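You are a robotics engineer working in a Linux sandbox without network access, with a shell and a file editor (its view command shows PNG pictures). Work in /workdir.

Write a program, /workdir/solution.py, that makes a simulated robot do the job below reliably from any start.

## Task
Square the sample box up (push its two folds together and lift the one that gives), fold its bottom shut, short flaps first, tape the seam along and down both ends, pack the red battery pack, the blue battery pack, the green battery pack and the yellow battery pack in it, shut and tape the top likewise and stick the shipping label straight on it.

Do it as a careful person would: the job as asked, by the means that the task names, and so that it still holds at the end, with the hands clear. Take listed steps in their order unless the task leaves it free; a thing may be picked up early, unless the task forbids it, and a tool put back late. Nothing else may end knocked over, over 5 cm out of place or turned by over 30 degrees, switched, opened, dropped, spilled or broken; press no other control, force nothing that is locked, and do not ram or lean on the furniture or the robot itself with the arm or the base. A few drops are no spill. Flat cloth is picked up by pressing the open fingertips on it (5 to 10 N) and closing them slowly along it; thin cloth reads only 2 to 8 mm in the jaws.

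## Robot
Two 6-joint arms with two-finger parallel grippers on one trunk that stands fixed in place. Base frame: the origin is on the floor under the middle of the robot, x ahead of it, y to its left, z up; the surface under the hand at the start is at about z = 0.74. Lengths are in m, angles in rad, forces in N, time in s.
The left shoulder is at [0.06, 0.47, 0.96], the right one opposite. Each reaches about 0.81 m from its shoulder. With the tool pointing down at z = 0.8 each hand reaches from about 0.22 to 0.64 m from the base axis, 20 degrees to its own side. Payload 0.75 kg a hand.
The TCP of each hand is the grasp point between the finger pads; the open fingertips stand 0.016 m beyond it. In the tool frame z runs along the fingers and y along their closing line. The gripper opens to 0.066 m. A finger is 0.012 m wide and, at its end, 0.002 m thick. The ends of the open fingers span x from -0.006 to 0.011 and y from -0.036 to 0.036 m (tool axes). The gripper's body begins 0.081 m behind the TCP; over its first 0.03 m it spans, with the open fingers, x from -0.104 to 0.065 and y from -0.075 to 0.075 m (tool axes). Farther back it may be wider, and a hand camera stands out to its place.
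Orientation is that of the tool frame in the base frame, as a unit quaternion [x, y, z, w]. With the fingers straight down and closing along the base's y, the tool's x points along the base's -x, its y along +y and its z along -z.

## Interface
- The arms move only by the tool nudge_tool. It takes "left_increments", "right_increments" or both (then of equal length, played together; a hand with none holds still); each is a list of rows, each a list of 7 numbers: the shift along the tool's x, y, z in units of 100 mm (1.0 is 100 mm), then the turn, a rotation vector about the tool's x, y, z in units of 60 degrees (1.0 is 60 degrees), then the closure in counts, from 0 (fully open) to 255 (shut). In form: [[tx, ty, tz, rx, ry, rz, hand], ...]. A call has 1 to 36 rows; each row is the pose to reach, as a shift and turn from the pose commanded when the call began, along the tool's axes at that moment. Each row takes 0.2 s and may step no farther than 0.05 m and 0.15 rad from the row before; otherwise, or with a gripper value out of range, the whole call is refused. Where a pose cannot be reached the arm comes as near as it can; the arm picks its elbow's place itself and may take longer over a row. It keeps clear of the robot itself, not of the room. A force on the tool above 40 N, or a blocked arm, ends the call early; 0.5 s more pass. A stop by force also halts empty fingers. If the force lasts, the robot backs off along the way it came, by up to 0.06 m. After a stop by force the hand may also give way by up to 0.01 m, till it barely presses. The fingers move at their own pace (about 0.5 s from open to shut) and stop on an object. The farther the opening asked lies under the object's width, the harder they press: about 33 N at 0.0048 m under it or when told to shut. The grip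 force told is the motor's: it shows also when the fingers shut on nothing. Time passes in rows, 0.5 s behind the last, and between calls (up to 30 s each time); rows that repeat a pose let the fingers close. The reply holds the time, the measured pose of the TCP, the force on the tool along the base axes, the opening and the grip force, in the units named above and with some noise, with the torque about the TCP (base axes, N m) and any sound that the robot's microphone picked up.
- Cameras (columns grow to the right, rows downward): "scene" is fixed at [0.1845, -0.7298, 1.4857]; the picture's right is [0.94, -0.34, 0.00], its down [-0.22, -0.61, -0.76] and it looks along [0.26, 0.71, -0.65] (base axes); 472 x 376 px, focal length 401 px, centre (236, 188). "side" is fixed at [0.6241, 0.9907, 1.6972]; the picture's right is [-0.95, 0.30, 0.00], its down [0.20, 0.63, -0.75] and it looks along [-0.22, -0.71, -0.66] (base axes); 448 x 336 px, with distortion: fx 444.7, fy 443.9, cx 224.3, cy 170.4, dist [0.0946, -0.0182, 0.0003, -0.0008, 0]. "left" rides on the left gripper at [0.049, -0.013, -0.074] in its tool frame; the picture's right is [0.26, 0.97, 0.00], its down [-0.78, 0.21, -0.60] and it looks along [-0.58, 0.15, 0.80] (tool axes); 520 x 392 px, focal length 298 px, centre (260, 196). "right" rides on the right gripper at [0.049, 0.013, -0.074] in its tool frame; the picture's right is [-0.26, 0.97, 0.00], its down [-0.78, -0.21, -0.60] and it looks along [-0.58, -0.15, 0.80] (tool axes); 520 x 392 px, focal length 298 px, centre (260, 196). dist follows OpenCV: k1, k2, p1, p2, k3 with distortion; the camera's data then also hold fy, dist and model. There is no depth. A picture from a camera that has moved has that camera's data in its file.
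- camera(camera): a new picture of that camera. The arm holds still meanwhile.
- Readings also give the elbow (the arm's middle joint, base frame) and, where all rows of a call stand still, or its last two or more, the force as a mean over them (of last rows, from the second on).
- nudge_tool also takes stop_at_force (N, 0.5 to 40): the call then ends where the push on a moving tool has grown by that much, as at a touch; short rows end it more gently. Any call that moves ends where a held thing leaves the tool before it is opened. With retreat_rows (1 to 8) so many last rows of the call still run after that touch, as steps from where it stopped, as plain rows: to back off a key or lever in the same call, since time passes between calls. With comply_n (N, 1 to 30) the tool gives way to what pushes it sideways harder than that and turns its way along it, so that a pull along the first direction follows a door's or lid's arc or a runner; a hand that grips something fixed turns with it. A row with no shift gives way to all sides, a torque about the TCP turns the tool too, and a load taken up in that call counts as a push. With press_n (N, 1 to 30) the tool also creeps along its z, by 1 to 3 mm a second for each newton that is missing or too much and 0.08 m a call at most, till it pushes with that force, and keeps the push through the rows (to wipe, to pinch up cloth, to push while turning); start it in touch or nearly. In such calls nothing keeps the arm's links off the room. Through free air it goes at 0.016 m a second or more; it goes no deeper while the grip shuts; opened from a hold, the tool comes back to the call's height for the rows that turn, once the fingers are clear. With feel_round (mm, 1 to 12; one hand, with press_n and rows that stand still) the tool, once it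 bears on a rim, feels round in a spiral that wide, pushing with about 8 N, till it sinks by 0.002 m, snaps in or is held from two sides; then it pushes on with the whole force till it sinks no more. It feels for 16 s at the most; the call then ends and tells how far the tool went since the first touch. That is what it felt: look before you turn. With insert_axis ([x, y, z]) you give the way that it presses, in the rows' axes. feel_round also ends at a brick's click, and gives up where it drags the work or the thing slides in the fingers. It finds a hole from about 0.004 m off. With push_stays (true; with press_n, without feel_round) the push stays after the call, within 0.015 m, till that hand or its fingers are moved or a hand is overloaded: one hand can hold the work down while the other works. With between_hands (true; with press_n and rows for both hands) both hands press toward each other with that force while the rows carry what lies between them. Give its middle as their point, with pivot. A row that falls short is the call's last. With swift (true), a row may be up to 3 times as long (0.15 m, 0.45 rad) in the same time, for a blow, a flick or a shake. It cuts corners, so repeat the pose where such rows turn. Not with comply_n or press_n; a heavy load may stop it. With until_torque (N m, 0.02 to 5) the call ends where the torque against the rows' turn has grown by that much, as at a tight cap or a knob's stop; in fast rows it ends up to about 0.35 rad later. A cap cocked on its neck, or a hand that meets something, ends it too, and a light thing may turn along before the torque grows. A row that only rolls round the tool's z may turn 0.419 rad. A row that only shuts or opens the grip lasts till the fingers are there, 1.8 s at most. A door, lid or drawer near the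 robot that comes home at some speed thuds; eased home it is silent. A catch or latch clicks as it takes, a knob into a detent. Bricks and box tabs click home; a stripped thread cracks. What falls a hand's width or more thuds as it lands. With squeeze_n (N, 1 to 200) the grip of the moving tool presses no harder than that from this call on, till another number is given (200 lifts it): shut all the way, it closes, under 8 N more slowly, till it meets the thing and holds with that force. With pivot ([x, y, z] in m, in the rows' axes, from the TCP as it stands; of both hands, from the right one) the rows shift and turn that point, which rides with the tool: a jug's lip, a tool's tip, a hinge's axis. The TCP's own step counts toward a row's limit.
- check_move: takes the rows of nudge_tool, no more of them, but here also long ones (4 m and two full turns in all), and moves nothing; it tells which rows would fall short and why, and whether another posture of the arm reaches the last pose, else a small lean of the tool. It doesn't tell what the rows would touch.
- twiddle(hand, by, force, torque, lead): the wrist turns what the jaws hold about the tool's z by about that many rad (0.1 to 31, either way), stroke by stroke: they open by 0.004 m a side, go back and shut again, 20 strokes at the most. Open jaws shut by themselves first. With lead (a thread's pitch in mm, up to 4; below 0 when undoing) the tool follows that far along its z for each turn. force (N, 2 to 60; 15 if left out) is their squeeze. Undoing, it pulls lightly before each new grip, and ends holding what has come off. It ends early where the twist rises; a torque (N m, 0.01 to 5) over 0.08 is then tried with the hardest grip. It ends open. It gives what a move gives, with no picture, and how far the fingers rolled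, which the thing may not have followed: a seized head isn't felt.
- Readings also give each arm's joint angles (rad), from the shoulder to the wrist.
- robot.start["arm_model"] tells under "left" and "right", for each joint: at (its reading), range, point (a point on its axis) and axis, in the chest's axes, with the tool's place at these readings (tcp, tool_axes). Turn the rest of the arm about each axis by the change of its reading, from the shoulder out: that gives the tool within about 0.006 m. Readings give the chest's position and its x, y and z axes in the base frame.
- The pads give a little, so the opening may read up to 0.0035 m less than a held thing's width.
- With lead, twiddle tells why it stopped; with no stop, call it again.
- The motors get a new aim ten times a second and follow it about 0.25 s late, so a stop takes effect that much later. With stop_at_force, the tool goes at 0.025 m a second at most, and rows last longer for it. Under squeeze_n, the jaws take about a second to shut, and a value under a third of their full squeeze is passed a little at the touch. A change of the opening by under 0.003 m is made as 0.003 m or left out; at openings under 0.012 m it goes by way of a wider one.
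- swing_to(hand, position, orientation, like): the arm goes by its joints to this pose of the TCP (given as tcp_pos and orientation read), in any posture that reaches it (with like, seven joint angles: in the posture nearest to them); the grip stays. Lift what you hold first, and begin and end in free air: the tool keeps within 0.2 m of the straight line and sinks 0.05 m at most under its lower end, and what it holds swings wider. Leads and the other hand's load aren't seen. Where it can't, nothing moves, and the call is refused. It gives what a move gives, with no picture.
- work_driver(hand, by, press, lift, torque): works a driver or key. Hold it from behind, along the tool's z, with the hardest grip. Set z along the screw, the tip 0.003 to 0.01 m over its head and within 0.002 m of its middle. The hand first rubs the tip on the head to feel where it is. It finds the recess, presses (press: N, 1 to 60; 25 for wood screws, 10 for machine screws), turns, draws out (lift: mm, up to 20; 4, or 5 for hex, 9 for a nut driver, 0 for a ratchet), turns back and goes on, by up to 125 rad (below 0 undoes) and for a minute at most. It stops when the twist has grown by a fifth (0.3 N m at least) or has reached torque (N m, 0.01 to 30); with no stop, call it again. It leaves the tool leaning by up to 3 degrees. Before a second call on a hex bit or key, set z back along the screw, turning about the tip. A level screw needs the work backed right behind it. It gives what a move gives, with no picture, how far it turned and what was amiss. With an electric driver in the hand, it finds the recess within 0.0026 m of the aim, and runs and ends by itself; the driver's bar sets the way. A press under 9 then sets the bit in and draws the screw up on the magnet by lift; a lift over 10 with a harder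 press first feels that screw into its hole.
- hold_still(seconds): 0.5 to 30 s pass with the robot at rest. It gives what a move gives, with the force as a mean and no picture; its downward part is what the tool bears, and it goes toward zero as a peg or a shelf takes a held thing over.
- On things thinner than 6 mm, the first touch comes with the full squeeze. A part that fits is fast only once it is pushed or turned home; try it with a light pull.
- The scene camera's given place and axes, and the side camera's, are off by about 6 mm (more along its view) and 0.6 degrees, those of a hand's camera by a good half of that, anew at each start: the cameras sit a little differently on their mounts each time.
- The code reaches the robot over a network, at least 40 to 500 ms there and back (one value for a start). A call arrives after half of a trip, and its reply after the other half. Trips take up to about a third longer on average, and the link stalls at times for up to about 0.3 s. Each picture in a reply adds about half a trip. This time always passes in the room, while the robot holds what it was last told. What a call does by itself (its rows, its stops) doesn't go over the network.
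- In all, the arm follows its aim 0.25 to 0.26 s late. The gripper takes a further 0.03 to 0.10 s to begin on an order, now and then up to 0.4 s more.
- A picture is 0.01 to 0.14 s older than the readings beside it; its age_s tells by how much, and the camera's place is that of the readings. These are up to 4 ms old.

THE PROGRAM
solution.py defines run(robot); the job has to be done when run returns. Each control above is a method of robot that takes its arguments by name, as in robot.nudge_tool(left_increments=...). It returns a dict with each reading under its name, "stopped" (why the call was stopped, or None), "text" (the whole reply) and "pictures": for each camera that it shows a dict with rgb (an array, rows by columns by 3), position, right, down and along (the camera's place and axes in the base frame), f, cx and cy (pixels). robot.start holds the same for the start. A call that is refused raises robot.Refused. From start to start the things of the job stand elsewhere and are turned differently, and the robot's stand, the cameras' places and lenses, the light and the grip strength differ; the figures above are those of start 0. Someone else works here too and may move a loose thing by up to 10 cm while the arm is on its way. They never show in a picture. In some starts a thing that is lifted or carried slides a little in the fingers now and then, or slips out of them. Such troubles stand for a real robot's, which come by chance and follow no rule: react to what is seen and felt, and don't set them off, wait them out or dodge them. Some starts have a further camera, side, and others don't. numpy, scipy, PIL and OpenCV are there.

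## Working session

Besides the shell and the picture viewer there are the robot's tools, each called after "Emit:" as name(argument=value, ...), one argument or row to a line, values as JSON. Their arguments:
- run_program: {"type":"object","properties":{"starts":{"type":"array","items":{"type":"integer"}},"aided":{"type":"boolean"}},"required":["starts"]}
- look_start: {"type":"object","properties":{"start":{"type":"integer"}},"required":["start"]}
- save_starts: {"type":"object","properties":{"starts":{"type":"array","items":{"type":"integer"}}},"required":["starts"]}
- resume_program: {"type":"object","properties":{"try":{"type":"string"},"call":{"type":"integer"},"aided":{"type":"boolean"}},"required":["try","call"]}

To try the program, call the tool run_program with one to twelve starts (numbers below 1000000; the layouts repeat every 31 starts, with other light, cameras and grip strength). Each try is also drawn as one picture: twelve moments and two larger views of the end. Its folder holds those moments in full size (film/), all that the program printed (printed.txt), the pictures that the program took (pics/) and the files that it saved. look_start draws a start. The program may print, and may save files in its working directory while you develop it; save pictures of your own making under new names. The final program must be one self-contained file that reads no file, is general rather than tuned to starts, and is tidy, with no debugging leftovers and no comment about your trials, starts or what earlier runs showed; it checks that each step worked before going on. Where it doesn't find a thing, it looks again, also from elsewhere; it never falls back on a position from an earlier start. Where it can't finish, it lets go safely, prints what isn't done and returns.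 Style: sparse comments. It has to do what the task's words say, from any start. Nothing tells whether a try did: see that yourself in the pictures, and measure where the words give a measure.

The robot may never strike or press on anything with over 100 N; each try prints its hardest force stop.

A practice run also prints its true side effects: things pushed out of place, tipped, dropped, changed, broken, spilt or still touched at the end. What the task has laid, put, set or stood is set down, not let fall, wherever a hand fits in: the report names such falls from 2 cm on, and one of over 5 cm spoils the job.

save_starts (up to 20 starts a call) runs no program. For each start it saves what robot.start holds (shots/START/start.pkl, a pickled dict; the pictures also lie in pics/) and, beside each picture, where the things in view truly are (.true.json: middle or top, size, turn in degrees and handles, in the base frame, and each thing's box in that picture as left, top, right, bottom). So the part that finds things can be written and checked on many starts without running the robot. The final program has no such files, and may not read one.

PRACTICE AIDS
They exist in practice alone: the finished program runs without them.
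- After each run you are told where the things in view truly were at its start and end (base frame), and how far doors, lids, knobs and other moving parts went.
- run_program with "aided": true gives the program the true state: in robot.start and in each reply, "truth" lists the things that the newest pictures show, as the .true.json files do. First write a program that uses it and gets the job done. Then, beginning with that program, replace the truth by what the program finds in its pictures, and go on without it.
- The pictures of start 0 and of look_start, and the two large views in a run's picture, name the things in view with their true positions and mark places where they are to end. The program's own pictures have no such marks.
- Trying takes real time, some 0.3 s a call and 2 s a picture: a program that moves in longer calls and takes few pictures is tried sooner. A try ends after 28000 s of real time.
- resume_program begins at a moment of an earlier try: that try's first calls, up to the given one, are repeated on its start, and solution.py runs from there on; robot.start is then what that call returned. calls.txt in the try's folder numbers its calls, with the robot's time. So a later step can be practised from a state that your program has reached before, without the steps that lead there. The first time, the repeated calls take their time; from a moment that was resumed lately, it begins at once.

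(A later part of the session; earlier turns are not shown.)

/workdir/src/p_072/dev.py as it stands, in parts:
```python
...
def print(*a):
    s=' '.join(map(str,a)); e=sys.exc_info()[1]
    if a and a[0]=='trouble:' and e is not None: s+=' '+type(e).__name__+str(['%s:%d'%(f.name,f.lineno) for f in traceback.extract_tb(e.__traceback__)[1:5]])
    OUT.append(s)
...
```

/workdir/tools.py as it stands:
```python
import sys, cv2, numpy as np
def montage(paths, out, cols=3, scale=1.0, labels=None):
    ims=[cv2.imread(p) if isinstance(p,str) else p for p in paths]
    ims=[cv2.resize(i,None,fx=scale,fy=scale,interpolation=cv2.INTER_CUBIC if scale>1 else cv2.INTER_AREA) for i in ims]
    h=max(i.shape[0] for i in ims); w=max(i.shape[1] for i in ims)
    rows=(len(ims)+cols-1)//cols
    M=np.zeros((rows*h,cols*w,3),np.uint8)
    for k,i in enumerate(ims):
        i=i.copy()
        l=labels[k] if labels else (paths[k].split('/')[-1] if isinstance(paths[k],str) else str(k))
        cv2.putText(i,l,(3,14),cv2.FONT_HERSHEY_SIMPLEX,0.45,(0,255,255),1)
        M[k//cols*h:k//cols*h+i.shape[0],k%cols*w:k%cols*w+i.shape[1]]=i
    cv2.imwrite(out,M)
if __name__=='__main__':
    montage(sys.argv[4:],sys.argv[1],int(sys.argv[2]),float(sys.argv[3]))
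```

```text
truly, at the start (base frame, m): sample box middle [0.455, -0.115, 0.742], turned -90.0 degrees; battery pack middle [0.385, 0.075, 0.75], turned 2.0 degrees; sample box inside top [0.415, -0.115, 0.818], turned -90.0 degrees; battery pack middle [0.354, 0.212, 0.75], turned 32.0 degrees; battery pack middle [0.53, 0.08, 0.75], turned -1.0 degrees; battery pack middle [0.536, 0.174, 0.75], turned 138.0 degrees; shipping label middle [0.66, 0.12, 0.815], turned -90.0 degrees; sample box left bottom flap middle [0.375, -0.08, 0.748], turned to 0.0 degrees (shut 90.0, open 0.0); sample box front bottom flap middle [0.371, -0.115, 0.742], turned to 0.0 degrees (shut 90.0, open 0.0); sample box left wall middle [0.455, -0.08, 0.748], turned to 2.0 degrees (shut 90.0, open 0.0); sample box back bottom flap middle [0.371, -0.265, 0.751], turned to 0.0 degrees (shut 90.0, open 0.0); sample box back wall middle [0.455, -0.265, 0.751], turned to 178.0 degrees (shut 90.0, open 0.0); sample box right bottom flap middle [0.375, -0.3, 0.744], turned to -0.0 degrees (shut 90.0, open 0.0); sample box left top flap middle [0.535, -0.08, 0.748], turned to 0.0 degrees (shut 90.0, open 0.0); sample box front top flap middle [0.539, -0.115, 0.742], turned to 0.0 degrees (shut 90.0, open 0.0); sample box right wall middle [0.455, -0.3, 0.744], turned to 2.0 degrees (shut 90.0, open 0.0)
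truly, at the end (base frame, m): sample box middle [0.38, -0.1, 0.787], turned -179.0 degrees; battery pack middle [0.375, -0.024, 0.753], turned 92.0 degrees; sample box inside top [0.379, -0.024, 0.748], turned -179.0 degrees; battery pack middle [0.373, -0.025, 0.773], turned 91.0 degrees; battery pack middle [0.371, -0.025, 0.793], turned 91.0 degrees; battery pack middle [0.374, -0.021, 0.813], turned -89.0 degrees; shipping label middle [0.4, 0.008, 0.835], turned -89.0 degrees; red tape gun middle [0.513, -0.506, 0.769], turned 6.0 degrees; sample box front top flap middle [0.379, -0.062, 0.833], turned to 90.2 degrees (shut 90.0, open 0.0)
truly, parts that move: sample box left bottom flap turns from 90 (shut) to 0 (open) degrees: 0 at the start, 0 to 148.8 on the way, 89.7 at the end; sample box front bottom flap turns from 90 (shut) to 0 (open) degrees: 0 at the start, 0 to 90.3 on the way, 90 at the end; sample box left wall turns from 90 (shut) to 0 (open) degrees: 2 at the start, 2 to 135 on the way, 87.4 at the end; sample box back bottom flap turns from 90 (shut) to 0 (open) degrees: 0 at the start, 0 to 90.3 on the way, 90 at the end; sample box back wall turns from 90 (shut) to 0 (open) degrees: 178 at the start, 45 to 178 on the way, 92.6 at the end; sample box right bottom flap turns from 90 (shut) to 0 (open) degrees: -0 at the start, -0 to 150.9 on the way, 89.7 at the end; sample box left top flap turns from 90 (shut) to 0 (open) degrees: 0 at the start, 0 to 153.7 on the way, 92.5 at the end; sample box front top flap turns from 90 (shut) to 0 (open) degrees: 0 at the start, -85.3 to 90.4 on the way, 90.2 at the end
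done

start 320: the program ran to its end; ended at 316 s after 147 calls; force stops 0; side effects: none; picture: runs/072_start320/film.png
truly, at the start (base frame, m): battery pack middle [0.319, -0.059, 0.75], turned -1.0 degrees; sample box inside top [0.486, -0.254, 0.818], turned -112.0 degrees; battery pack middle [0.294, 0.108, 0.75], turned -94.0 degrees; battery pack middle [0.473, -0.074, 0.75], turned 0.0 degrees; battery pack middle [0.415, 0.044, 0.75], turned -175.0 degrees; shipping label middle [0.6, -0.054, 0.815], turned -77.0 degrees; clipboard middle [0.5, 0.175, 0.746], turned -88.0 degrees; sample box front bottom flap middle [0.445, -0.237, 0.742], turned to 0.0 degrees (shut 90.0, open 0.0); sample box left bottom flap middle [0.462, -0.206, 0.748], turned to 0.0 degrees (shut 90.0, open 0.0); sample box back bottom flap middle [0.389, -0.376, 0.751], turned to 0.0 degrees (shut 90.0, open 0.0); sample box left wall middle [0.536, -0.236, 0.748], turned to 2.0 degrees (shut 90.0, open 0.0); sample box right bottom flap middle [0.38, -0.411, 0.744], turned to -0.0 degrees (shut 90.0, open 0.0); sample box back wall middle [0.467, -0.408, 0.751], turned to 178.0 degrees (shut 90.0, open 0.0); label feeder middle [0.626, -0.048, 0.777], turned -77.0 degrees; sample box right wall middle [0.454, -0.441, 0.744], turned to 2.0 degrees (shut 90.0, open 0.0); sample box left top flap middle [0.61, -0.266, 0.748], turned to 0.0 degrees (shut 90.0, open 0.0)
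truly, at the end (base frame, m): battery pack middle [0.319, -0.059, 0.75], turned -1.0 degrees; sample box inside top [0.486, -0.254, 0.818], turned -112.0 degrees; battery pack middle [0.294, 0.108, 0.75], turned -94.0 degrees; battery pack middle [0.473, -0.074, 0.75], turned 0.0 degrees; battery pack middle [0.415, 0.044, 0.75], turned -175.0 degrees; shipping label middle [0.6, -0.054, 0.815], turned -77.0 degrees; sample box back bottom flap middle [0.389, -0.376, 0.751], turned to 0.0 degrees (shut 90.0, open 0.0); sample box right bottom flap middle [0.38, -0.411, 0.744], turned to -0.0 degrees (shut 90.0, open 0.0); sample box back wall middle [0.467, -0.408, 0.751], turned to 178.0 degrees (shut 90.0, open 0.0); sample box right wall middle [0.454, -0.441, 0.744], turned to 2.0 degrees (shut 90.0, open 0.0); sample box front bottom flap middle [0.445, -0.237, 0.742], turned to 0.0 degrees (shut 90.0, open 0.0); sample box left bottom flap middle [0.462, -0.206, 0.748], turned to 0.0 degrees (shut 90.0, open 0.0); sample box back top flap middle [0.545, -0.439, 0.751], turned to 0.0 degrees (shut 90.0, open 0.0); sample box right top flap middle [0.528, -0.47, 0.744], turned to -0.0 degrees (shut 90.0, open 0.0)
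truly, parts that move: sample box front bottom flap turns from 90 (shut) to 0 (open) degrees: 0 at the start, 0 to 0 on the way, 0 at the end; sample box left bottom flap turns from 90 (shut) to 0 (open) degrees: 0 at the start, 0 to 0 on the way, 0 at the end; sample box back bottom flap turns from 90 (shut) to 0 (open) degrees: 0 at the start, 0 to 0 on the way, 0 at the end; sample box left wall turns from 90 (shut) to 0 (open) degrees: 2 at the start, 2 to 2 on the way, 2 at the end; sample box right bottom flap turns from 90 (shut) to 0 (open) degrees: -0 at the start, -0 to -0 on the way, -0 at the end; sample box back wall turns from 90 (shut) to 0 (open) degrees: 178 at the start, 178 to 178 on the way, 178 at the end; sample box right wall turns from 90 (shut) to 0 (open) degrees: 2 at the start, 2 to 2 on the way, 2 at the end; sample box left top flap turns from 90 (shut) to 0 (open) degrees: 0 at the start, 0 to 0 on the way, 0 at the end
trouble: there is no room for the packs
trouble: there is no room for the packs
trouble: there is no room for the packs
trouble: there is no room for the packs
trouble: there is no room for the packs
trouble: there is no room for the packs
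not done: clear the place for the box; bring the box to its place; fetch the far packs; square the box up; stand the box bottom up; fold the short bottom flaps; turn the box for taping; fold the long bottom flaps; tape the bottom; put the tape gun back; turn the box over; place the box for packing; spread the top flaps; pack the red battery pack; pack the blue battery pack; pack the green battery pack; pack the yellow battery pack; fold the short top flaps; fold the long top flaps; tape the top; put the tape gun back; stick the label on

start 321: the program ran to its end; ended at 1984 s after 968 calls; force stops 0; side effects: none; picture: runs/072_start321/film.png
truly, at the start (base frame, m): battery pack middle [0.324, 0.073, 0.75], turned -158.0 degrees; sample box inside top [0.275, -0.152, 0.818], turned -93.0 degrees; battery pack middle [0.319, 0.192, 0.75], turned 10.0 degrees; battery pack middle [0.441, 0.086, 0.75], turned -77.0 degrees; battery pack middle [0.571, -0.013, 0.75], turned -128.0 degrees; shipping label middle [0.561, 0.13, 0.815], turned -70.0 degrees; sample box left wall middle [0.317, -0.119, 0.748], turned to 2.0 degrees (shut 90.0, open 0.0); sample box left top flap middle [0.397, -0.123, 0.748], turned to 0.0 degrees (shut 90.0, open 0.0); sample box left bottom flap middle [0.237, -0.115, 0.748], turned to 0.0 degrees (shut 90.0, open 0.0); sample box front top flap middle [0.399, -0.159, 0.742], turned to 0.0 degrees (shut 90.0, open 0.0); sample box front bottom flap middle [0.231, -0.15, 0.742], turned to 0.0 degrees (shut 90.0, open 0.0); clipboard middle [0.45, 0.325, 0.746], turned -88.0 degrees; label feeder middle [0.586, 0.139, 0.777], turned -70.0 degrees; sample box back wall middle [0.307, -0.304, 0.751],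 turned to 178.0 degrees (shut 90.0, open 0.0); sample box back top flap middle [0.39, -0.308, 0.751], turned to 0.0 degrees (shut 90.0, open 0.0); sample box back bottom flap middle [0.223, -0.299, 0.751], turned to 0.0 degrees (shut 90.0, open 0.0)
truly, at the end (base frame, m): sample box middle [0.371, -0.1, 0.787], turned -180.0 degrees; battery pack middle [0.364, -0.019, 0.753], turned -88.0 degrees; sample box inside top [0.37, -0.023, 0.748], turned -180.0 degrees; battery pack middle [0.363, -0.024, 0.773], turned 90.0 degrees; battery pack middle [0.368, -0.02, 0.793], turned -89.0 degrees; battery pack middle [0.369, -0.036, 0.813], turned 91.0 degrees; shipping label middle [0.393, 0.012, 0.836], turned -89.0 degrees; clipboard middle [0.45, 0.325, 0.746], turned -88.0 degrees; red tape gun middle [0.44, -0.526, 0.769], turned -8.0 degrees; sample box front top flap middle [0.371, -0.062, 0.833], turned to 90.2 degrees (shut 90.0, open 0.0)
truly, parts that move: sample box left wall turns from 90 (shut) to 0 (open) degrees: 2 at the start, 2 to 135 on the way, 87.5 at the end; sample box left top flap turns from 90 (shut) to 0 (open) degrees: 0 at the start, 0 to 153.3 on the way, 91.2 at the end; sample box left bottom flap turns from 90 (shut) to 0 (open) degrees: 0 at the start, 0 to 152.8 on the way, 89.7 at the end; sample box front top flap turns from 90 (shut) to 0 (open) degrees: 0 at the start, -85.8 to 90.4 on the way, 90.2 at the end; sample box front bottom flap turns from 90 (shut) to 0 (open) degrees: 0 at the start, -0.9 to 90.3 on the way, 90 at the end; sample box back wall turns from 90 (shut) to 0 (open) degrees: 178 at the start, 45 to 178 on the way, 92.5 at the end; sample box back top flap turns from 90 (shut) to 0 (open) degrees: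 0 at the start, -81.7 to 90.4 on the way, 90.3 at the end; sample box back bottom flap turns from 90 (shut) to 0 (open) degrees: 0 at the start, 0 to 90.3 on the way, 90 at the end
done
```

```bash
cd /workdir; sed -n 187,498p p/e_job.py
```

```text
    def nearer(self, point):
        return min(HANDS, key=lambda h: np.linalg.norm(point - self.rig.arm[h].base))

    def find_pack(self, name):
        """It may also lie higher or lower than was thought. Should it stand on edge, it is laid down."""
        bench = self.bench
        for _ in range(4):
            heights = [bench.model[name].height] + [Pack.THICK * k for k in (1, 2, 3)]
            models = [Pack(name, z) for k, z in enumerate(heights) if k == 0 or abs(z - heights[0]) > 0.01]
            k = bench.find(name, *[(model, bench.at[name]) for model in models + [PackOnEdge(name)]],
                           hands=[self.nearer(bench.place(name)[:3, 3])] * 2)
            if k < len(models):
                return
            self.lay_down(name, Pack(name), flat(*self.at(name)), Pack.THICK / 2, 0.023, (55, 38), 110)
        raise Trouble('the %s pack does not lie down' % name)

    def lay_down(self, name, model, T, half, height, rolls, opening, slants=(0, 20, -20, 40, -40)):
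        """Grips a thing over T at the height, slides it to where there is room and tips it over its edge, half to the left."""
        bench, inward = self.bench, unit([0.42 - T[0, 3], np.clip(T[1, 3], -0.35, 0.2) - T[1, 3], 0])
        body = apply(flat(*self.at(name)), dots(np.array([0.9, 0.35]) * model.radius))

        def motion(x, roll=0):
            return up(flat(*(plan(T) + x)), 0.002) @ about(half * Y, turn(X, -rad(roll))) @ inv(T)

        def cost(x):
            points = [apply(motion(x * t), body + T[:3, 1] * y) for t, y in ((0.3, 0), (0.6, 0), (1, 0), (1, half + 0.05))]
            return 300 * bench.crowding(name, np.vstack(points + points[-1:])) + 0.15 * abs(x[2]) + np.hypot(*x[:2])

        shifts = sorted((d * inward + Z * rad(yaw) for d, yaw in product((0, 0.07, 0.14), range(-135, 136, 45))), key=cost)
        ways = list(product(shifts, rolls))
        holds = [(T @ tip(Z * height, lean(X, slant), k * Y), abs(slant) / 30) for slant, k in product(slants, (1, -1))]
        k = self.move(name, holds, [[motion(x * t) for t in (0, 0.5, 1)] + [motion(x, roll * t / 3) for t in (1, 2, 3)]
                                    for x, roll in ways], opening)
        if k is None:
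            raise Trouble('the %s is out of reach' % name)
        bench.note(name, model, np.r_[plan(motion(ways[k][0], 90) @ bench.place(name)), 0])

    def grips(self, name, pitches):
        """Tool poses relative to the pack, and their costs."""
        P = self.bench.place(name)
        for pitch, k, along in product(pitches, (1, -1), (0, -0.015, 0.015)):
            tips = apply(P, [[along + x, y, -0.01] for x in (-0.008, 0.008) for y in (-0.038, 0.038)])
            crowding = max(0, 0.006 - self.bench.room(tips, [name]).min())
            yield tip([along, 0, -0.005], lean(X, pitch), k * Y), abs(pitch) / 40 + 25 * abs(along) + 150 * crowding

    def upright_reach(self, points, h):
        return np.linalg.norm((points - self.rig.arm[h].base)[..., :2], axis=-1) < 0.57

    def table_spots(self, name, h, aside=True):
        """Costs, poses and heights for a pack in easy reach and, if it is to lie aside, out of the way of the work."""
        bench, here = self.bench, self.at(name)
        spots = np.array(list(product(np.arange(0.23, 0.62, 0.01), np.arange(-0.4, 0.45, 0.01), np.arange(6) * np.pi / 6)))
        middles = spots * [1, 1, 0] + Z * TABLE
        good = self.upright_reach(middles, h) & (np.linalg.norm(spots[:, :2] - here[:2], axis=1) > 0.02)
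        good &= self.label_room(middles) > 0.07
        good &= (outside(self.open_box(), middles) > 0.09) | (not aside)
        spots, middles = spots[good], middles[good]
        spots[:, 2] = here[2] + wrap(spots[:, 2] - here[2], np.pi)
        body, fingers = (local @ turn(Z, spots[:, 2]).transpose(0, 2, 1) + middles[:, None]
                         for local in (dots(bench.model[name].half), dots((0.008, 0.04), 1)))
        room = np.min([bench.room(body, [name], [WORK_AREA] * aside).min(1), bench.bareness(body).min(1) - 0.003,
                       bench.room(fingers, [name]).min(1), bench.bareness(fingers).min(1)], 0)
        cost = np.linalg.norm((spots - here) * [1, 1, 0.03], axis=1) + 6 * np.maximum(0, 0.015 - room)
        return [(cost[k], spots[k], Pack.THICK) for k in np.argsort(cost) if room[k] > 0.003]

    def free_spots(self, name, h):
        """A few places out of the way, on the table or on a pack that is to be packed later."""
        found = self.table_spots(name, h)[:24:6]
        for base in PACKS[PACKS.index(name) + 1:]:
            x, height = self.at(base), self.bench.model[base].height + Pack.THICK
            x = np.r_[x[:2], self.at(name)[2] + wrap(x[2] - self.at(name)[2], np.pi)]
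            if not self.in_the_way(base) and self.upright_reach(x * [1, 1, 0], h) and not self.covered(base):
                found.append((0.1 + 10 * height + 3 * max(0, 0.2 - x[1]), x, height))
        return found

    def covered(self, name):
        return any(self.bench.model[other].height > self.bench.model[name].height
                   and np.linalg.norm(self.at(other)[:2] - self.at(name)[:2]) < 0.03 for other in PACKS)

    def at(self, name):
        return self.bench.at[name][:3]

    def label_room(self, points):
        return self.bench.room(points, ('box', 'gun') + PACKS)

    def in_the_way(self, name):
        P = self.bench.place(name)
        return (outside(WORK_AREA, apply(P, dots(self.bench.model[name].half))).min() < 0
                or outside(self.open_box(), P[:3, 3]) < 0.08)

    def easiest(self, options, skip=()):
        """Of options (hand, path, cost, ...): the one that is easiest to do, and its first posture."""
        found = []
        for h in HANDS:
            own = [option for option in options if option[0] == h]
            try:
                k, q, cost = self.rig.choose(h, [option[1] for option in own], [option[2] for option in own],
                                             (*skip, OTHER[h]))
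                found.append((cost, own[k], q))
            except Trouble:
                pass
        return min(found, key=lambda e: e[0])[1:] if found else (None, None)

    def approach(self, name, option, q):
        """Brings the hand to the second pose of its path and checks that the thing is still there."""
        rig, (h, path, *_) = self.rig, option
        rig.park(OTHER[h])
        rig.go(h, q, OPEN)
        rig.settle(h, near=0.004)
        rig.follow({h: path[1]}, step=0.012)
        if np.linalg.norm(rig.miss(h)) > 0.025:
            raise Trouble('the %s hand is held up' % h)
        rig.settle(h)
        if self.bench.unmoved(name, h):
            return True
        rig.follow({h: path[0]})
        return False

    def carry(self, name, option, q):
        """Takes a pack along a path: over, near, grip, ..., near, down. Tells whether it was there to be taken."""
        rig, (h, path, _, model, x) = self.rig, option
        if not self.approach(name, option, q):
            return False
        rig.follow({h: path[2]}, step=0.01)
        rig.settle(h, tries=1, near=0.002)
        rig.jaws(h, SHUT)
        held = inv(path[2]) @ self.bench.place(name)

        def gripped():
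            return 0.044 < rig.width[h] < 0.056

        def set_down(*way):
            for T in way[:-1]:
                if not gripped():
                    raise Trouble('the %s pack is not in the fingers' % name)
                rig.follow({h: T})
            rig.settle(h)
            rig.follow({h: up(way[-1], -0.002)}, step=0.004, rest=1)

        def let_go():
            rig.arm[h].carry()
            rig.jaws(h, OPEN)

        rig.arm[h].carry([[k * 0.035, 0, 0.01, 0.032] for k in (-1, 0, 1)], 1.8)
        try:
            set_down(*path[3:])
        except Trouble as trouble:
            print('trouble:', trouble)
            rig.wait(1)
            if gripped():
                set_down(*[up(T, 0.925 - T[2, 3]) for T in (rig.aim(h), path[2])], up(path[2], 0.008), path[2])
            self.bench.note(name, self.bench.model[name], np.r_[plan(rig.now(h) @ held), 0])
            let_go()
            self.lift(h)
            return False
        self.bench.note(name, model, np.r_[x, 0])
        let_go()
        rig.follow({h: path[-2:-4:-1]})
        return True

    def carries(self, name, goals):
        """Options for carrying a pack to the goals, low over the other packs, or over the label if that is near."""
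        P, grips = self.bench.place(name), list(self.grips(name, (0, -12, 12, -25, 25, -40, 40)))
        low = TABLE + 0.03 + max(self.bench.model[other].height for other in PACKS if other not in self.packed)
        for h, cost, x, height in goals:
            D = flat(*x, TABLE + height - Pack.THICK / 2)
            way = np.linspace(P[:3, 3], D[:3, 3], 15) * [1, 1, 0] + Z * TABLE
            level = low if self.label_room(way).min() > 0.07 else TABLE + 0.11
            for L, more in grips:
                A, E = P @ L, D @ L
                high = [up(T, level - S[2, 3]) for T, S in ((A, P), (E, D))]
                yield h, [up(A, 0.08), up(A, 0.035), A, *high, up(E, 0.008), E], 4 * cost + more, Pack(name, height), x

    def set_aside(self, name):
        """Where no hand can do it at once, the pack is carried or dragged to a place from which one can."""
        here, goals = self.at(name), [(h, *spot) for h in HANDS for spot in self.free_spots(name, h)]
        if not goals:
            raise Trouble('there is no room for the %s pack' % name)
        hand, _, goal, _ = min(goals, key=lambda goal: goal[1])
        relays = [spot for spot in self.table_spots(name, hand, not self.in_the_way(name))
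                  if np.hypot(*(goal - spot[1])[:2]) < np.hypot(*(goal - here)[:2]) - 0.04]
        for choices in (goals, [(h, *spot) for h in HANDS for spot in relays[:48:12]]):
            option, q = self.easiest(list(self.carries(name, choices)), [name])
            if option:
                return self.carry(name, option, q)

        def effort(spot):
            way = np.vstack([apply(flat(*x), dots(self.bench.model[name].half)) for x in np.linspace(here, spot[1], 9)])
            return spot[0] + 30 * max(0, 0.003 - self.bench.room(way, [name]).min())

        spots = [spot for h in HANDS for spot in self.table_spots(name, h)[:450:3]] or relays[:600:3]
        if not spots:
            raise Trouble('there is no room for the %s pack' % name)
        return self.drag(name, [min(spots, key=effort)[1]])

    def tidy(self, needed):
        """Sets packs aside, the last to be packed first, so that they can lie on one another if room is short."""
        for _ in range(12):
            names = [name for name in PACKS[::-1] if needed(name) and not self.covered(name)]
            if not names:
                return
            name = next((name for name in names if any(self.free_spots(name, h) for h in HANDS)), None)
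            if name is None:
                raise Trouble('there is no room for the packs')
            self.find_pack(name)
            if needed(name) and self.set_aside(name):
                self.find_pack(name)
        raise Trouble('the packs cannot be set aside')

    def far_off(self, name):
        x = self.at(name) * [1, 1, 0]
        return min(np.linalg.norm((x - arm.base)[:2]) for arm in self.rig.arm.values()) > 0.585

    def pack(self, name):
        """The packs go crosswise in one stack, between the short flaps."""
        bench = self.bench
        if self.in_box(name):
            return
        self.find_box()
        top, a, b = self.rim()
        model = Pack(name, Carton.BOARD + Pack.THICK * (len(self.packed) + 1))
        x = np.r_[top[:2], np.arctan2(b[1], b[0])]
        for _ in range(4):
            self.find_pack(name)
            options = []
            for h, k, (L, cost) in product(HANDS, (1, -1), self.grips(name, [0])):
                A = bench.place(name) @ L
                D = tip(np.r_[top[:2], TABLE + model.height - 0.015], -Z, k * a)
                over = [up(shift(D, b * SIDE[h] * y), z - D[2, 3]) for y, z in ((0.07, 0.935), (0, 0.875))]
                out = up(shift(A, (self.rig.arm[h].base - A[:3, 3]) * [0.08, 0.08, 0]), 0.925 - A[2, 3])
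                options.append((h, [up(A, 0.08), up(A, 0.035), A, up(A, 0.05), out, *over, up(D, 0.008), D], cost, model, x))
            option, q = self.easiest(options, [name])
            if not option:
                self.set_aside(name)
            elif self.carry(name, option, q):
                self.rig.follow({option[0]: option[1][5]})
            if self.in_box(name):
                return
        raise Trouble('the %s pack cannot be packed' % name)

    def in_box(self, name):
        """Looks into the box if the pack was last known to be near it."""
        middle = flat(*self.at('box'), TABLE + 0.05)
        if np.linalg.norm((self.at(name) - self.at('box'))[:2]) < 0.16:
            view = self.rig.look('left', middle[:3, 3], -Z, 0.3)
            points = apply(middle, dots((0.1, 0.065), 0.004))
            if sample(shade(view.rgb, name) * view.free, view.project(points)).mean() > 0.04:
                self.packed.append(name)
                self.rig.blocks[name] = []
        return name in self.packed

    def drag(self, name, stations, spot=None):
        """Slides a thing by pressing the open fingertips on its middle or on the spot; as far as it can."""
        rig, here = self.rig, self.at(name)
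        spot = Z * self.bench.model[name].height if spot is None else apply(inv(flat(*here)), spot)
        for share, twists in product((1, 0.5, 0.25), ([0], (-28, 28), (-75, -60, -45, 45, 60, 75, 90))):
            places, options = here + (np.array([here, *stations]) - here) * share, []
            for h, twist, tilt, k in product(HANDS, twists, (0, -18, 18, -35, 35, -43, 43, -50, 50, -57, 57), (1, -1)):
                way = [flat(*x) @ pose(spot, turn(Z, rad(twist))) @ tip([0, 0, 0], lean(Y, tilt), k * X) for x in places]
                options.append((h, [up(way[0], 0.08), up(way[0], 0.035), *way, up(way[-1], 0.07)], abs(tilt) / 25, twist))
            option, q = self.easiest(options, [name])
            if option:
                break
        else:
            raise Trouble('the %s is out of reach' % name)
        if not self.approach(name, option, q):
            return False
        h, path, _, twist = option
        if name in PACKS and abs(twist) > 30:
            rig.jaws(h, 128)
        rig.follow({h: [path[2], (path[2], -7 * Z)]}, step=0.006)
        for A, B in zip(path[2:], path[3:-1]):
            force = 3 * unit(B[:3, 3] - A[:3, 3] + 1e-9) - 7 * Z
            rig.follow({h: [(A, force), (B, force)]}, step=0.01, swing=0.05)
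        rig.follow({h: path[-2:]}, step=0.012)
        self.bench.note(name, self.bench.model[name], np.r_[places[-1], self.bench.at[name][3:]])
        return True

    def slide(self, name, holds, stations, opening):
        """Slides a thing over the table; tells how far it could, or None."""
        here = self.at(name)
        places = np.vstack([here] + [np.linspace(a, b, 5)[1:] for a, b in zip([here, *stations], stations)])
        motions = [up(flat(*x), 0.002) @ inv(flat(*here)) for x in places]
        counts = [(len(places) - 1) // n for n in (1, 2, 4)]
        k = self.move(name, holds, [motions[:count + 1] for count in counts], opening)
        return None if k is None else places[counts[k]]

    def move(self, name, holds, ways, opening):
        """Moves a thing the first way that can be done, by the easiest hold (a tool pose and a cost); tells which."""
        rig, back = self.rig, pose(-0.07 * Z)
        for k, motions in enumerate(ways):
            option, q = self.easiest([(h, [T @ back, T, *[M @ T for M in motions], motions[-1] @ T @ back], cost)
                                      for h, (T, cost) in product(HANDS, holds)], [name])
            if option:
                break
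        else:
            return None
        h, (_, T, *way, away), _ = option
        rig.park(OTHER[h])
        rig.go(h, q, opening)
        rig.follow({h: T @ pose(-0.04 * Z)})
        rig.settle(h)
        rig.follow({h: T}, step=0.01)
        rig.jaws(h, SHUT)
        rig.follow({h: way}, step=0.008, swing=0.06)
        rig.settle(h, tries=1)
        rig.jaws(h, opening)
        rig.follow({h: away})
        return k

    # ------------------------------------------------------------ the box
```

View /workdir/runs/072_start315/film.png

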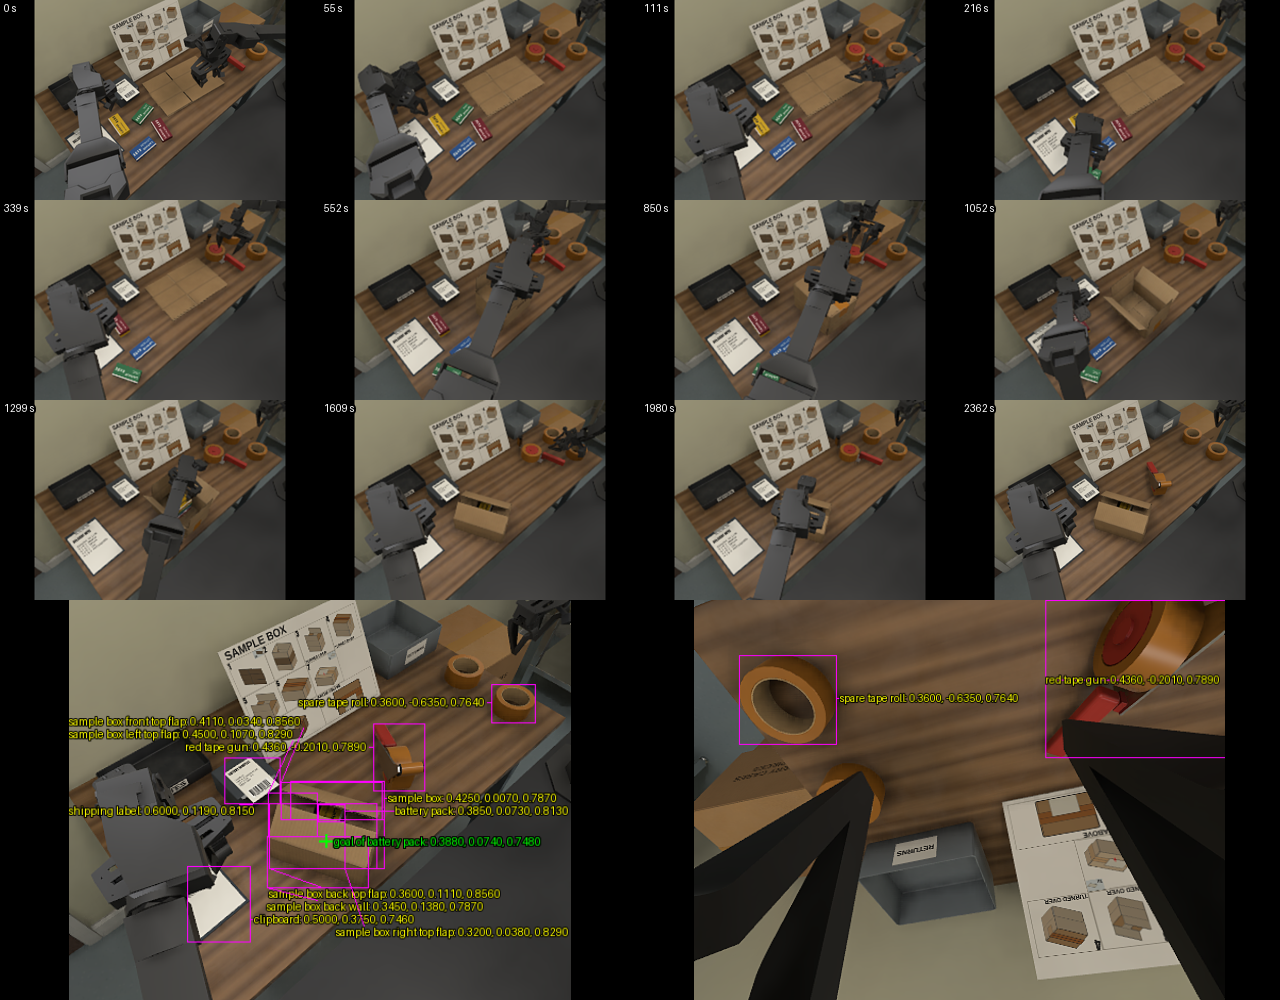

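```bash
cd /workdir; sed -n 499,569p p/e_job.py; sed -n 724,870p p/e_job.py; ls runs/072_start315/film | tr '\n' ' '; python3 - <<'E'
import json,glob
T={int(l.split()[0]):float(l.split()[1]) for l in open('runs/072_start315/calls.txt')}
print([(f.split('/')[-1][:-5],round(T.get(int(f.split('/')[-1].split('_')[0]),0))) for f in sorted(glob.glob('runs/072_start315/pics/*.json')) if 1280<T.get(int(f.split('/')[-1].split('_')[0]),0)<1750])
E
```

```text
    def find_box(self):
        """Tells apart what the last action was expected to bring about and the state before it."""
        self.bench.find('box', *self.expected, (self.bench.model['box'], self.bench.at['box']))
        self.expected = []

    def flaps(self):
        return np.degrees(self.bench.at['box'][5:])

    def expect(self, long=None, short=None):
        x = self.bench.at['box'].copy()
        for k, angle in ((5, long), (7, short)):
            if angle is not None:
                x[k:k + 2] = rad(angle)
        self.expected = [(self.bench.model['box'], x)]

    def rim(self):
        """The middle of the upright box at the height of the long flaps' hinges, its length and its width axis."""
        B = self.bench.place('box')
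        return B[:3, 3] + Z * Carton.RIM, B[:3, 0], B[:3, 1]

    def bring_box(self):
        def room_to_bend(x):
            return self.label_room(apply(flat(*x), dots((0.24, 0.121)) - 0.05 * X)).min()

        goal = FLAT_STATION + Y * np.clip(self.at('gun')[1] + 0.46, -0.06, 0)
        goal[0] -= np.clip(0.02 - room_to_bend(goal), 0, 0.015)
        for attempt in range(6):
            self.find_box()
            here = self.at('box')
            spare = min(here[0] - 0.19 * np.cos(here[2]) - 0.338, room_to_bend(here) - 0.004)
            if (np.abs(here - goal) < [0.014, 0.018, 0.26 + 0.03 * attempt]).all() and spare > -0.003 * attempt:
                return
            beyond = goal + (goal - here) * [0.04, 0.08, 0] + Z * np.clip(goal[2] - here[2], -0.2, 0.2)
            ways = [[here + (beyond - here) * share, beyond]
                    for share in ([0.5, 0.5, 0.5], [0.9, 0.1, 0.9], [0.1, 0.9, 0.1], [0.9, 0.1, 0.1], [0.3, 0.3, 0.9])]
            if np.hypot(*(goal - here)[:2]) < 0.15 * abs(goal[2] - here[2]):  # it turns only while it slides
                ways = [[(here + beyond) / 2 + 0.045 * k * Y, beyond] for k in (1, -1)]

            def room(way):
                change = np.array([here, *way]) - here  # the box may turn less than the fingers do
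                sweeps = [swept(dots((0.187, 0.121), 0.03), here + change * [1, 1, k]) for k in (1, 0.3)]
                return sum(min(0.02, self.bench.room(points, ['box']).min()) for points in sweeps)

            self.drag('box', max(ways, key=room))
        raise Trouble('the flat box does not come to its place')

    def choices(self, paths):
        return {h: self.rig.choose(h, paths[h], None, ('box', OTHER[h])) for h in HANDS}

    def both(self, paths, grips):
        """Brings both hands to the starts of their paths, each given as a list of choices; tells which were taken."""
        rig = self.rig
        for checked in (False, True):
            chosen = self.choices(paths)
            if rig.room('left', chosen['left'][1])[0] < min(0.04, rig.room('left', chosen['left'][1], skip=['right'])[0]):
                rig.park('right')
            for h, grip in zip(HANDS, grips):
                rig.go(h, chosen[h][1], grip)
            if checked or self.confirm_box(HANDS):
                return {h: chosen[h][0] for h in HANDS}

    def confirm_box(self, hands):
        """Checks that the box is still there; tells whether the hands could see that without moving."""
        if any(self.bench.unmoved('box', h) for h in hands):
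            return True
        before = self.at('box')
        self.bench.find('box', hands=hands)
        if (np.abs(self.at('box') - before) > [0.005, 0.005, 0.04]).any():
            raise Trouble('the box has been moved')
        return False

    def station(self):
        """The place for packing, shifted if the tape gun would come near the label feeder."""
        spots = PACK_STATION + np.outer(np.arange(-4, 5) * 0.01, Y)
        heads = np.array([apply(flat(*x), dots((0.02, 0.035), 0.01) + X * (HALF_LENGTH + 0.035)) for x in spots])
        room = self.label_room(heads).min(1)
        return spots[np.argmin(np.abs(spots - PACK_STATION)[:, 1] + 3 * np.maximum(0, 0.012 - room))]

    def open_box(self):
        return flat(*self.station()), (0.114, 0.127, 1)

    def slide_box(self, station):
        """Slides and turns the standing box by one long flap."""
        self.berth = station
        for _ in range(4):
            top, a, b = self.rim()
            here, model, x = self.at('box'), self.bench.model['box'], self.bench.at['box']
            goal = np.r_[station[:2], here[2] + wrap(station[2] - here[2] - 0.7, np.pi) + 0.7]
            if (np.abs(here - goal) < [0.008, 0.012, 0.06]).all():
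                return
            holds = []
            for (side, angle), k in product(zip((b, -b), self.flaps()), (1, -1)):
                T = tip(top + side * 0.0768 - lean(side, angle) * 0.05, lean(side, angle * 0.8), k * side)
                holds.append((T, 3 * rad(abs(angle))))
            self.expected = [(model, np.r_[station, x[3:] if abs(goal[2] - station[2]) < 1 else x[[3, 4, 6, 5, 8, 7]]]),
                             (model, np.r_[(here + goal) / 2, x[3:]])]
            way = np.linspace(here, goal, 5)[1:]
            if abs(goal[2] - here[2]) > 0.3:
                way[:3, 0] -= np.clip(0.165 - self.label_room(way * [1, 1, 0] + Z * TABLE).min(), 0, 0.03)
            if self.slide('box', holds, way, 110 if self.flaps()[:2].max() < 25 else 160) is None:
                break
            self.find_box()
        raise Trouble('the box does not come to its place')

    def fold_short_flaps(self):
        for attempt in range(4):
            if self.flaps()[2:].min() > 87 - attempt:
                return
            self.bend_short_flaps()
        raise Trouble('a short flap stands up again')

    def bend_short_flaps(self):
        """Both are held bent far in, so that they stay down."""
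        rig = self.rig
        top, a, b = self.rim()
        top, first = top - Z * (Carton.RIM - Carton.LOW_RIM), np.clip(self.flaps()[2:].min() - 5, 0, 80)
        ends = {self.nearer(top + a): a, OTHER[self.nearer(top + a)]: -a}

        def press(h, angle, way=None):
            e, radius, (flip, more) = ends[h], np.interp(angle, [60, 130], [0.055, 0.042]), way or taken[h]
            n = e * np.cos(rad(angle)) + Z * np.sin(rad(angle))
            z = lean(-e, np.interp(angle, [95, 145], [20, 4]))
            if e[0] > 0.7:
                z = a * np.tan(rad(np.interp(angle, [0, 90, 130], [8, 0, -3]))) - Z
                z = z - SIDE[h] * b * np.tan(rad(more + np.interp(angle, [0, 60, 130], [32, 24, 14])))
            p = top + e * 0.1118 + (Z * np.cos(rad(angle)) - e * np.sin(rad(angle))) * radius + n * 0.003
            return tip(p, z, flip * a), -n * 0.16 / radius

        def outside_flap(h, z, way=None):
            T, force = press(h, first, way)
            return shift(T, Z * z - 0.015 * unit(force))

        ways = list(product((1, -1), (0, 4)))
        paths = {h: [[outside_flap(h, 0.03 + first / 1500, way), outside_flap(h, 0, way)]
                     + [press(h, angle, way)[0] for angle in np.linspace(first, 152, 6)] for way in ways] for h in HANDS}
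        taken = {h: ways[k] for h, k in self.both(paths, (SHUT, SHUT)).items()}
        self.expect(short=90)
        rig.follow({h: outside_flap(h, 0) for h in HANDS})
        rig.settle(*HANDS, near=0.002)
        rig.follow({h: [press(h, angle) for angle in np.linspace(first, 90, 7)] for h in HANDS}, step=0.008)
        for h in HANDS:
            rig.steer(h, Z)
        rig.follow({h: [press(h, angle) for angle in np.linspace(100, 152, 6)] for h in HANDS}, step=0.008)
        rig.wait(5 if first < 45 else 2)
        rig.follow({h: [press(h, 125)[0], press(h, 100)[0], shift(press(h, 90)[0], Z * 0.1 + k * Y * 0.04)]
                    for h, k in SIDE.items()}, step=0.01)
        self.find_box()

    def on_long_flap(self, h, angle, outer, slant):
        """The tool pose with the fingertips on the outer or inner face of a long flap, and the way to push."""
        top, a, b = self.rim()
        e = SIDE[h] * b
        n = (e * np.cos(rad(angle)) + Z * np.sin(rad(angle))) * (1 if outer else -1)
        p = top + e * 0.0768 + (Z * np.cos(rad(angle)) - e * np.sin(rad(angle))) * 0.055 + n * (0.002 if outer else 0.004)
        return tip(p, lean(-e, slant), b), -n

    def fold_long_flaps(self):
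        rig, first = self.rig, self.flaps()[:2].min()

        def press(h, angle, force=None):
            T, way = self.on_long_flap(h, angle, True, np.interp(angle, [-45, 0, 60], [55, 35, 30]))
            return T, way * (5 * np.clip((angle - first) / 60 + 0.1, 0, 1) if force is None else force)

        def off(h, y, z):
            return shift(press(h, first)[0], SIDE[h] * self.rim()[2] * y + Z * z)

        self.both({h: [[off(h, 0.05, 0.04), press(h, first)[0], press(h, 90)[0]]] for h in HANDS}, (SHUT, SHUT))
        self.expect(long=50, short=90)
        rig.follow({h: [off(h, 0.04, 0), shift(press(h, first)[0], -0.008 * press(h, first, 1)[1])] for h in HANDS})
        rig.settle(*HANDS, near=0.002)
        rig.follow({h: [press(h, angle) for angle in np.linspace(first, 80, 13)] + [press(h, 90), press(h, 90, 11)]
                    for h in HANDS}, step=0.008, rest=1)
        rig.follow({h: [press(h, angle)[0] for angle in (85, 65, 45)] + [shift(press(h, 45)[0], Z * 0.06 + k * Y * 0.1)]
                    for h, k in SIDE.items()}, step=0.012)
        self.find_box()
        if self.flaps()[:2].min() < 38:
            raise Trouble('a long flap stands up again')

    def spread_long_flaps(self):
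        rig = self.rig

        def press(h, angle):
            T, way = self.on_long_flap(h, angle, False, np.interp(angle, [-60, 0], [35, 20]))
            return T, way * 4 * np.clip(-angle / 50, 0, 1)

        def inside(h, z):
            return shift(press(h, 0)[0], Z * z - SIDE[h] * self.rim()[2] * 0.012)

        self.both({h: [[inside(h, 0.05), inside(h, 0), press(h, -85)[0]]] for h in HANDS}, (SHUT, SHUT))
        self.expect(long=-40)
        rig.settle(*HANDS, near=0.002)
        rig.follow({h: [inside(h, 0)] + [press(h, angle) for angle in np.linspace(0, -85, 9)] for h in HANDS},
                   step=0.008, rest=1)
        rig.follow({h: [press(h, -60)[0], press(h, -38)[0], up(press(h, -25)[0], 0.07)] for h in HANDS}, step=0.012)
        self.find_box()
        if self.flaps()[:2].max() > -25:
            raise Trouble('the long flaps are not spread')

    # ------------------------------------------------------------ tape

    def find_gun(self):
        """It is laid flat if need be. Its home goes along with it if someone else has moved it."""
        before = self.at('gun')
        for count in range(10):
            x = self.bench.at['gun'][:4]
            guesses = [(Gun(), x)] + [(TiltedGun(), np.r_[x, 0, 0])] * self.gun_handled
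            tilted = self.bench.find('gun', *guesses, hands=['right'] * (1 + (count > 0)))
            if self.gun_off(x[:3])[0] < 0.05:
                if not tilted:
                    break
                if count:
                    self.right_gun()
        else:
            raise Trouble('the tape gun does not lie flat')
        if not self.gun_handled:
            self.gun_home = (before if self.gun_home is None else self.gun_home) + self.at('gun') - before
        self.gun_handled = False

00_0s.png 01_55s.png 02_111s.png 03_216s.png 04_339s.png 05_552s.png 06_850s.png 07_1052s.png 08_1299s.png 09_1609s.png 10_1980s.png 11_2362s.png [('590_left', 1284), ('594_left', 1293), ('597_left', 1296), ('602_left', 1306), ('620_left', 1349), ('623_left', 1361), ('626_right', 1365), ('629_left', 1367), ('632_left', 1382), ('640_left', 1400), ('659_left', 1439), ('663_left', 1453), ('674_left', 1466), ('677_right', 1471), ('681_left', 1482), ('691_left', 1505), ('694_right', 1516), ('698_right', 1521), ('708_right', 1555), ('720_right', 1581), ('723_left', 1596), ('732_right', 1615), ('765_right', 1694), ('775_left', 1716), ('779_right', 1728), ('783_right', 1736)]
```

```bash
cd /workdir; P=runs/072_start315/pics; python3 tools.py v/a.png 5 0.5 $P/597_left.png $P/602_left.png $P/620_left.png $P/626_right.png $P/629_left.png $P/632_left.png $P/640_left.png $P/659_left.png $P/663_left.png $P/674_left.png $P/677_right.png $P/681_left.png $P/691_left.png $P/694_right.png $P/698_right.png; ls $P | grep png | awk -F_ '$1>600 && $1<700' | tr '\n' ' '; grep -n "berth" p/e_job.py | cut -c1-130; awk '$1>=632 && $1<=662 {printf "%s:%s ", $1, $2}' runs/072_start315/calls.txt
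```

```text
602_left.png 620_left.png 623_left.png 626_right.png 629_left.png 632_left.png 640_left.png 659_left.png 663_left.png 674_left.png 677_right.png 681_left.png 691_left.png 694_right.png 698_right.png 149:        self.packed, self.expected, self.berth = [], [], None
158:                    if self.berth is not None:
159:                        self.slide_box(self.berth)
669:        rig, self.berth, plans = self.rig, None, []
736:        self.berth = station
1000:        """The box has no berth any more once a strip lies on it."""
1001:        if self.berth is not None and (gap(flat(*self.at('box')), flat(*self.berth)) > [0.022, 0.09]).any():
1002:            self.slide_box(self.berth)
1003:        if self.berth is not None or not self.sealed():
1067:        self.berth = None
632:1381.9 633:1383.2 634:1383.4 635:1387.6 636:1388.9 637:1389.1 638:1395.7 639:1398.4 640:1399.8 641:1400.0 642:1401.1 643:1409.1 644:1411.1 645:1412.0 646:1413.6 647:1414.5 648:1415.4 649:1416.3 650:1417.8 651:1418.0 652:1419.5 653:1422.0 654:1422.9 655:1423.8 656:1424.7 657:1426.0 658:1431.1 659:1439.1 660:1446.7 661:1448.0 662:1448.2 
```

View /workdir/v/a.png

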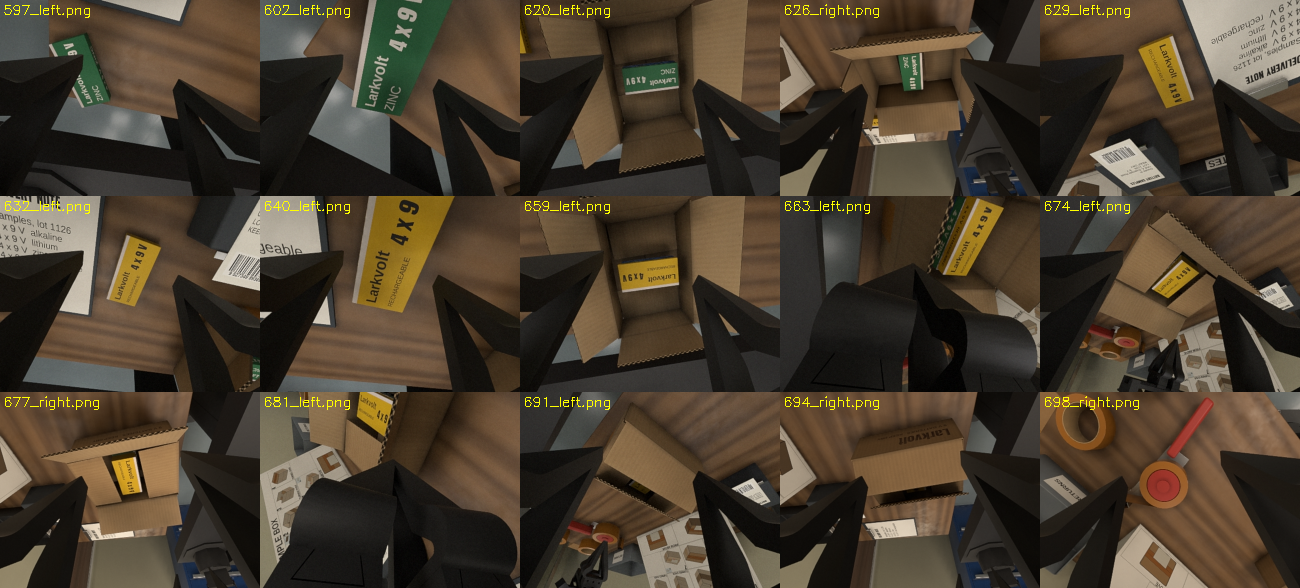

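```bash
cd /workdir; P=runs/072_start315/pics; ls $P | grep png | awk -F_ '$1>700 && $1<860' | tr '\n' ' '; python3 tools.py v/a.png 4 0.5 $P/720_right.png $P/723_left.png $P/732_right.png $P/765_right.png $P/775_left.png $P/779_right.png $P/783_right.png runs/072_start315/film/09_1609s.png; awk '$1>=721 && $1<=780 {printf "%s:%s%s ", $1, $2, substr($4,1,1)}' runs/072_start315/calls.txt
```

```text
708_right.png 720_right.png 723_left.png 732_right.png 765_right.png 775_left.png 779_right.png 783_right.png 793_right.png 804_right.png 807_left.png 819_right.png 833_left.png 836_right.png 839_left.png 843_right.png 850_right.png 721:1591.5n 722:1594.4n 723:1595.7n 724:1595.9c 725:1598.6n 726:1606.9n 727:1609.3n 728:1611.0n 729:1611.9n 730:1612.8n 731:1613.7n 732:1615.1n 733:1615.3c 734:1616.7n 735:1619.2n 736:1620.2n 737:1621.1n 738:1622.0n 739:1623.3n 740:1628.4n 741:1636.4n 742:1644.1n 743:1645.5n 744:1645.7c 745:1649.5n 746:1650.9n 747:1651.1c 748:1652.2n 749:1653.1n 750:1654.0n 751:1656.5n 752:1658.2n 753:1660.5n 754:1662.6n 755:1666.4n 756:1674.4n 757:1682.3n 758:1683.6n 759:1683.8c 760:1688.7n 761:1689.6n 762:1690.5n 763:1691.4n 764:1693.3n 765:1694.5n 766:1696.4n 767:1704.0n 768:1704.9n 769:1705.8n 770:1708.9n 771:1710.2n 772:1710.4c 773:1714.5n 774:1715.8n 775:1716.1c 776:1722.7n 777:1724.0n 778:1724.2c 779:1728.4n 780:1732.1n 
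```

View /workdir/v/a.png

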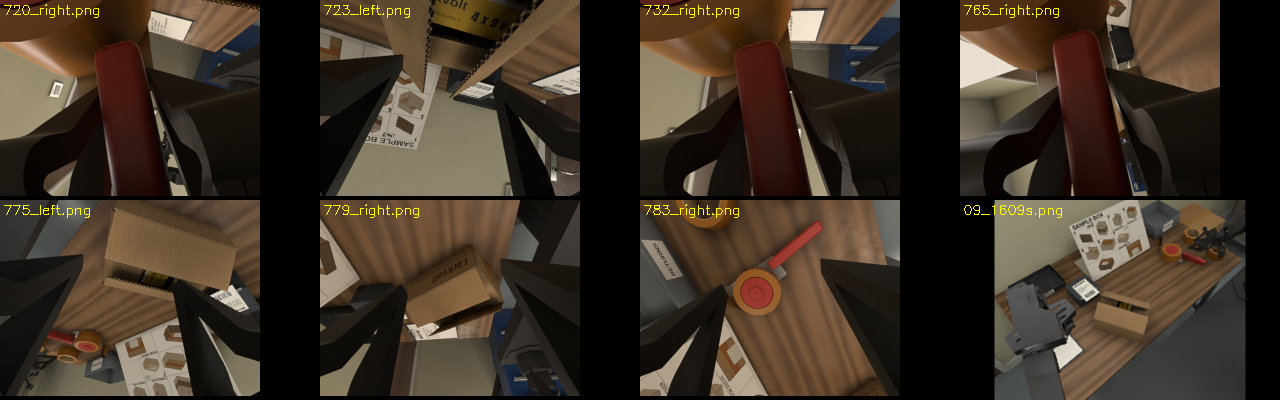

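```bash
cd /workdir; grep camera runs/072_start315/calls.txt | awk '{printf "%s:%s\n", $1,$2}' > /tmp/c1; ls runs/072_start315/pics | grep png | grep -v '^000' | sort -n > /tmp/c2; wc -l /tmp/c1 /tmp/c2 | head -2; paste /tmp/c1 /tmp/c2 | sed -n '84,118p' | tr '\n' ' ' | tr '\t' '='
```

```text
 161 /tmp/c1
 161 /tmp/c2
491:1102.0=543_right.png 494:1107.9=547_left.png 497:1114.4=550_left.png 502:1125.4=555_left.png 519:1153.0=572_left.png 522:1159.8=575_left.png 525:1165.5=578_right.png 528:1171.9=582_left.png 531:1178.3=585_left.png 536:1187.6=590_left.png 540:1195.0=594_left.png 543:1202.1=597_left.png 548:1209.5=602_left.png 565:1239.0=620_left.png 568:1245.8=623_left.png 571:1251.4=626_right.png 574:1257.8=629_left.png 577:1265.0=632_left.png 585:1276.5=640_left.png 603:1306.4=659_left.png 607:1316.8=663_left.png 618:1340.5=674_left.png 621:1349.0=677_right.png 625:1362.6=681_left.png 634:1383.4=691_left.png 637:1389.1=694_right.png 641:1400.0=698_right.png 651:1418.0=708_right.png 662:1448.2=720_right.png 665:1454.2=723_left.png 674:1466.3=732_right.png 706:1549.4=765_right.png 716:1569.5=775_left.png 720:1581.3=779_right.png 724:1595.9=783_right.png 
```

Emit:
save_starts(
  starts=[313,320],
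)

```text
shots/313: start.pkl, pics/000_scene.true.json, pics/000_right.true.json, pics/000_left.true.json, pics/000_side.true.json
shots/320: start.pkl, pics/000_scene.true.json, pics/000_right.true.json, pics/000_left.true.json, pics/000_side.true.json
```

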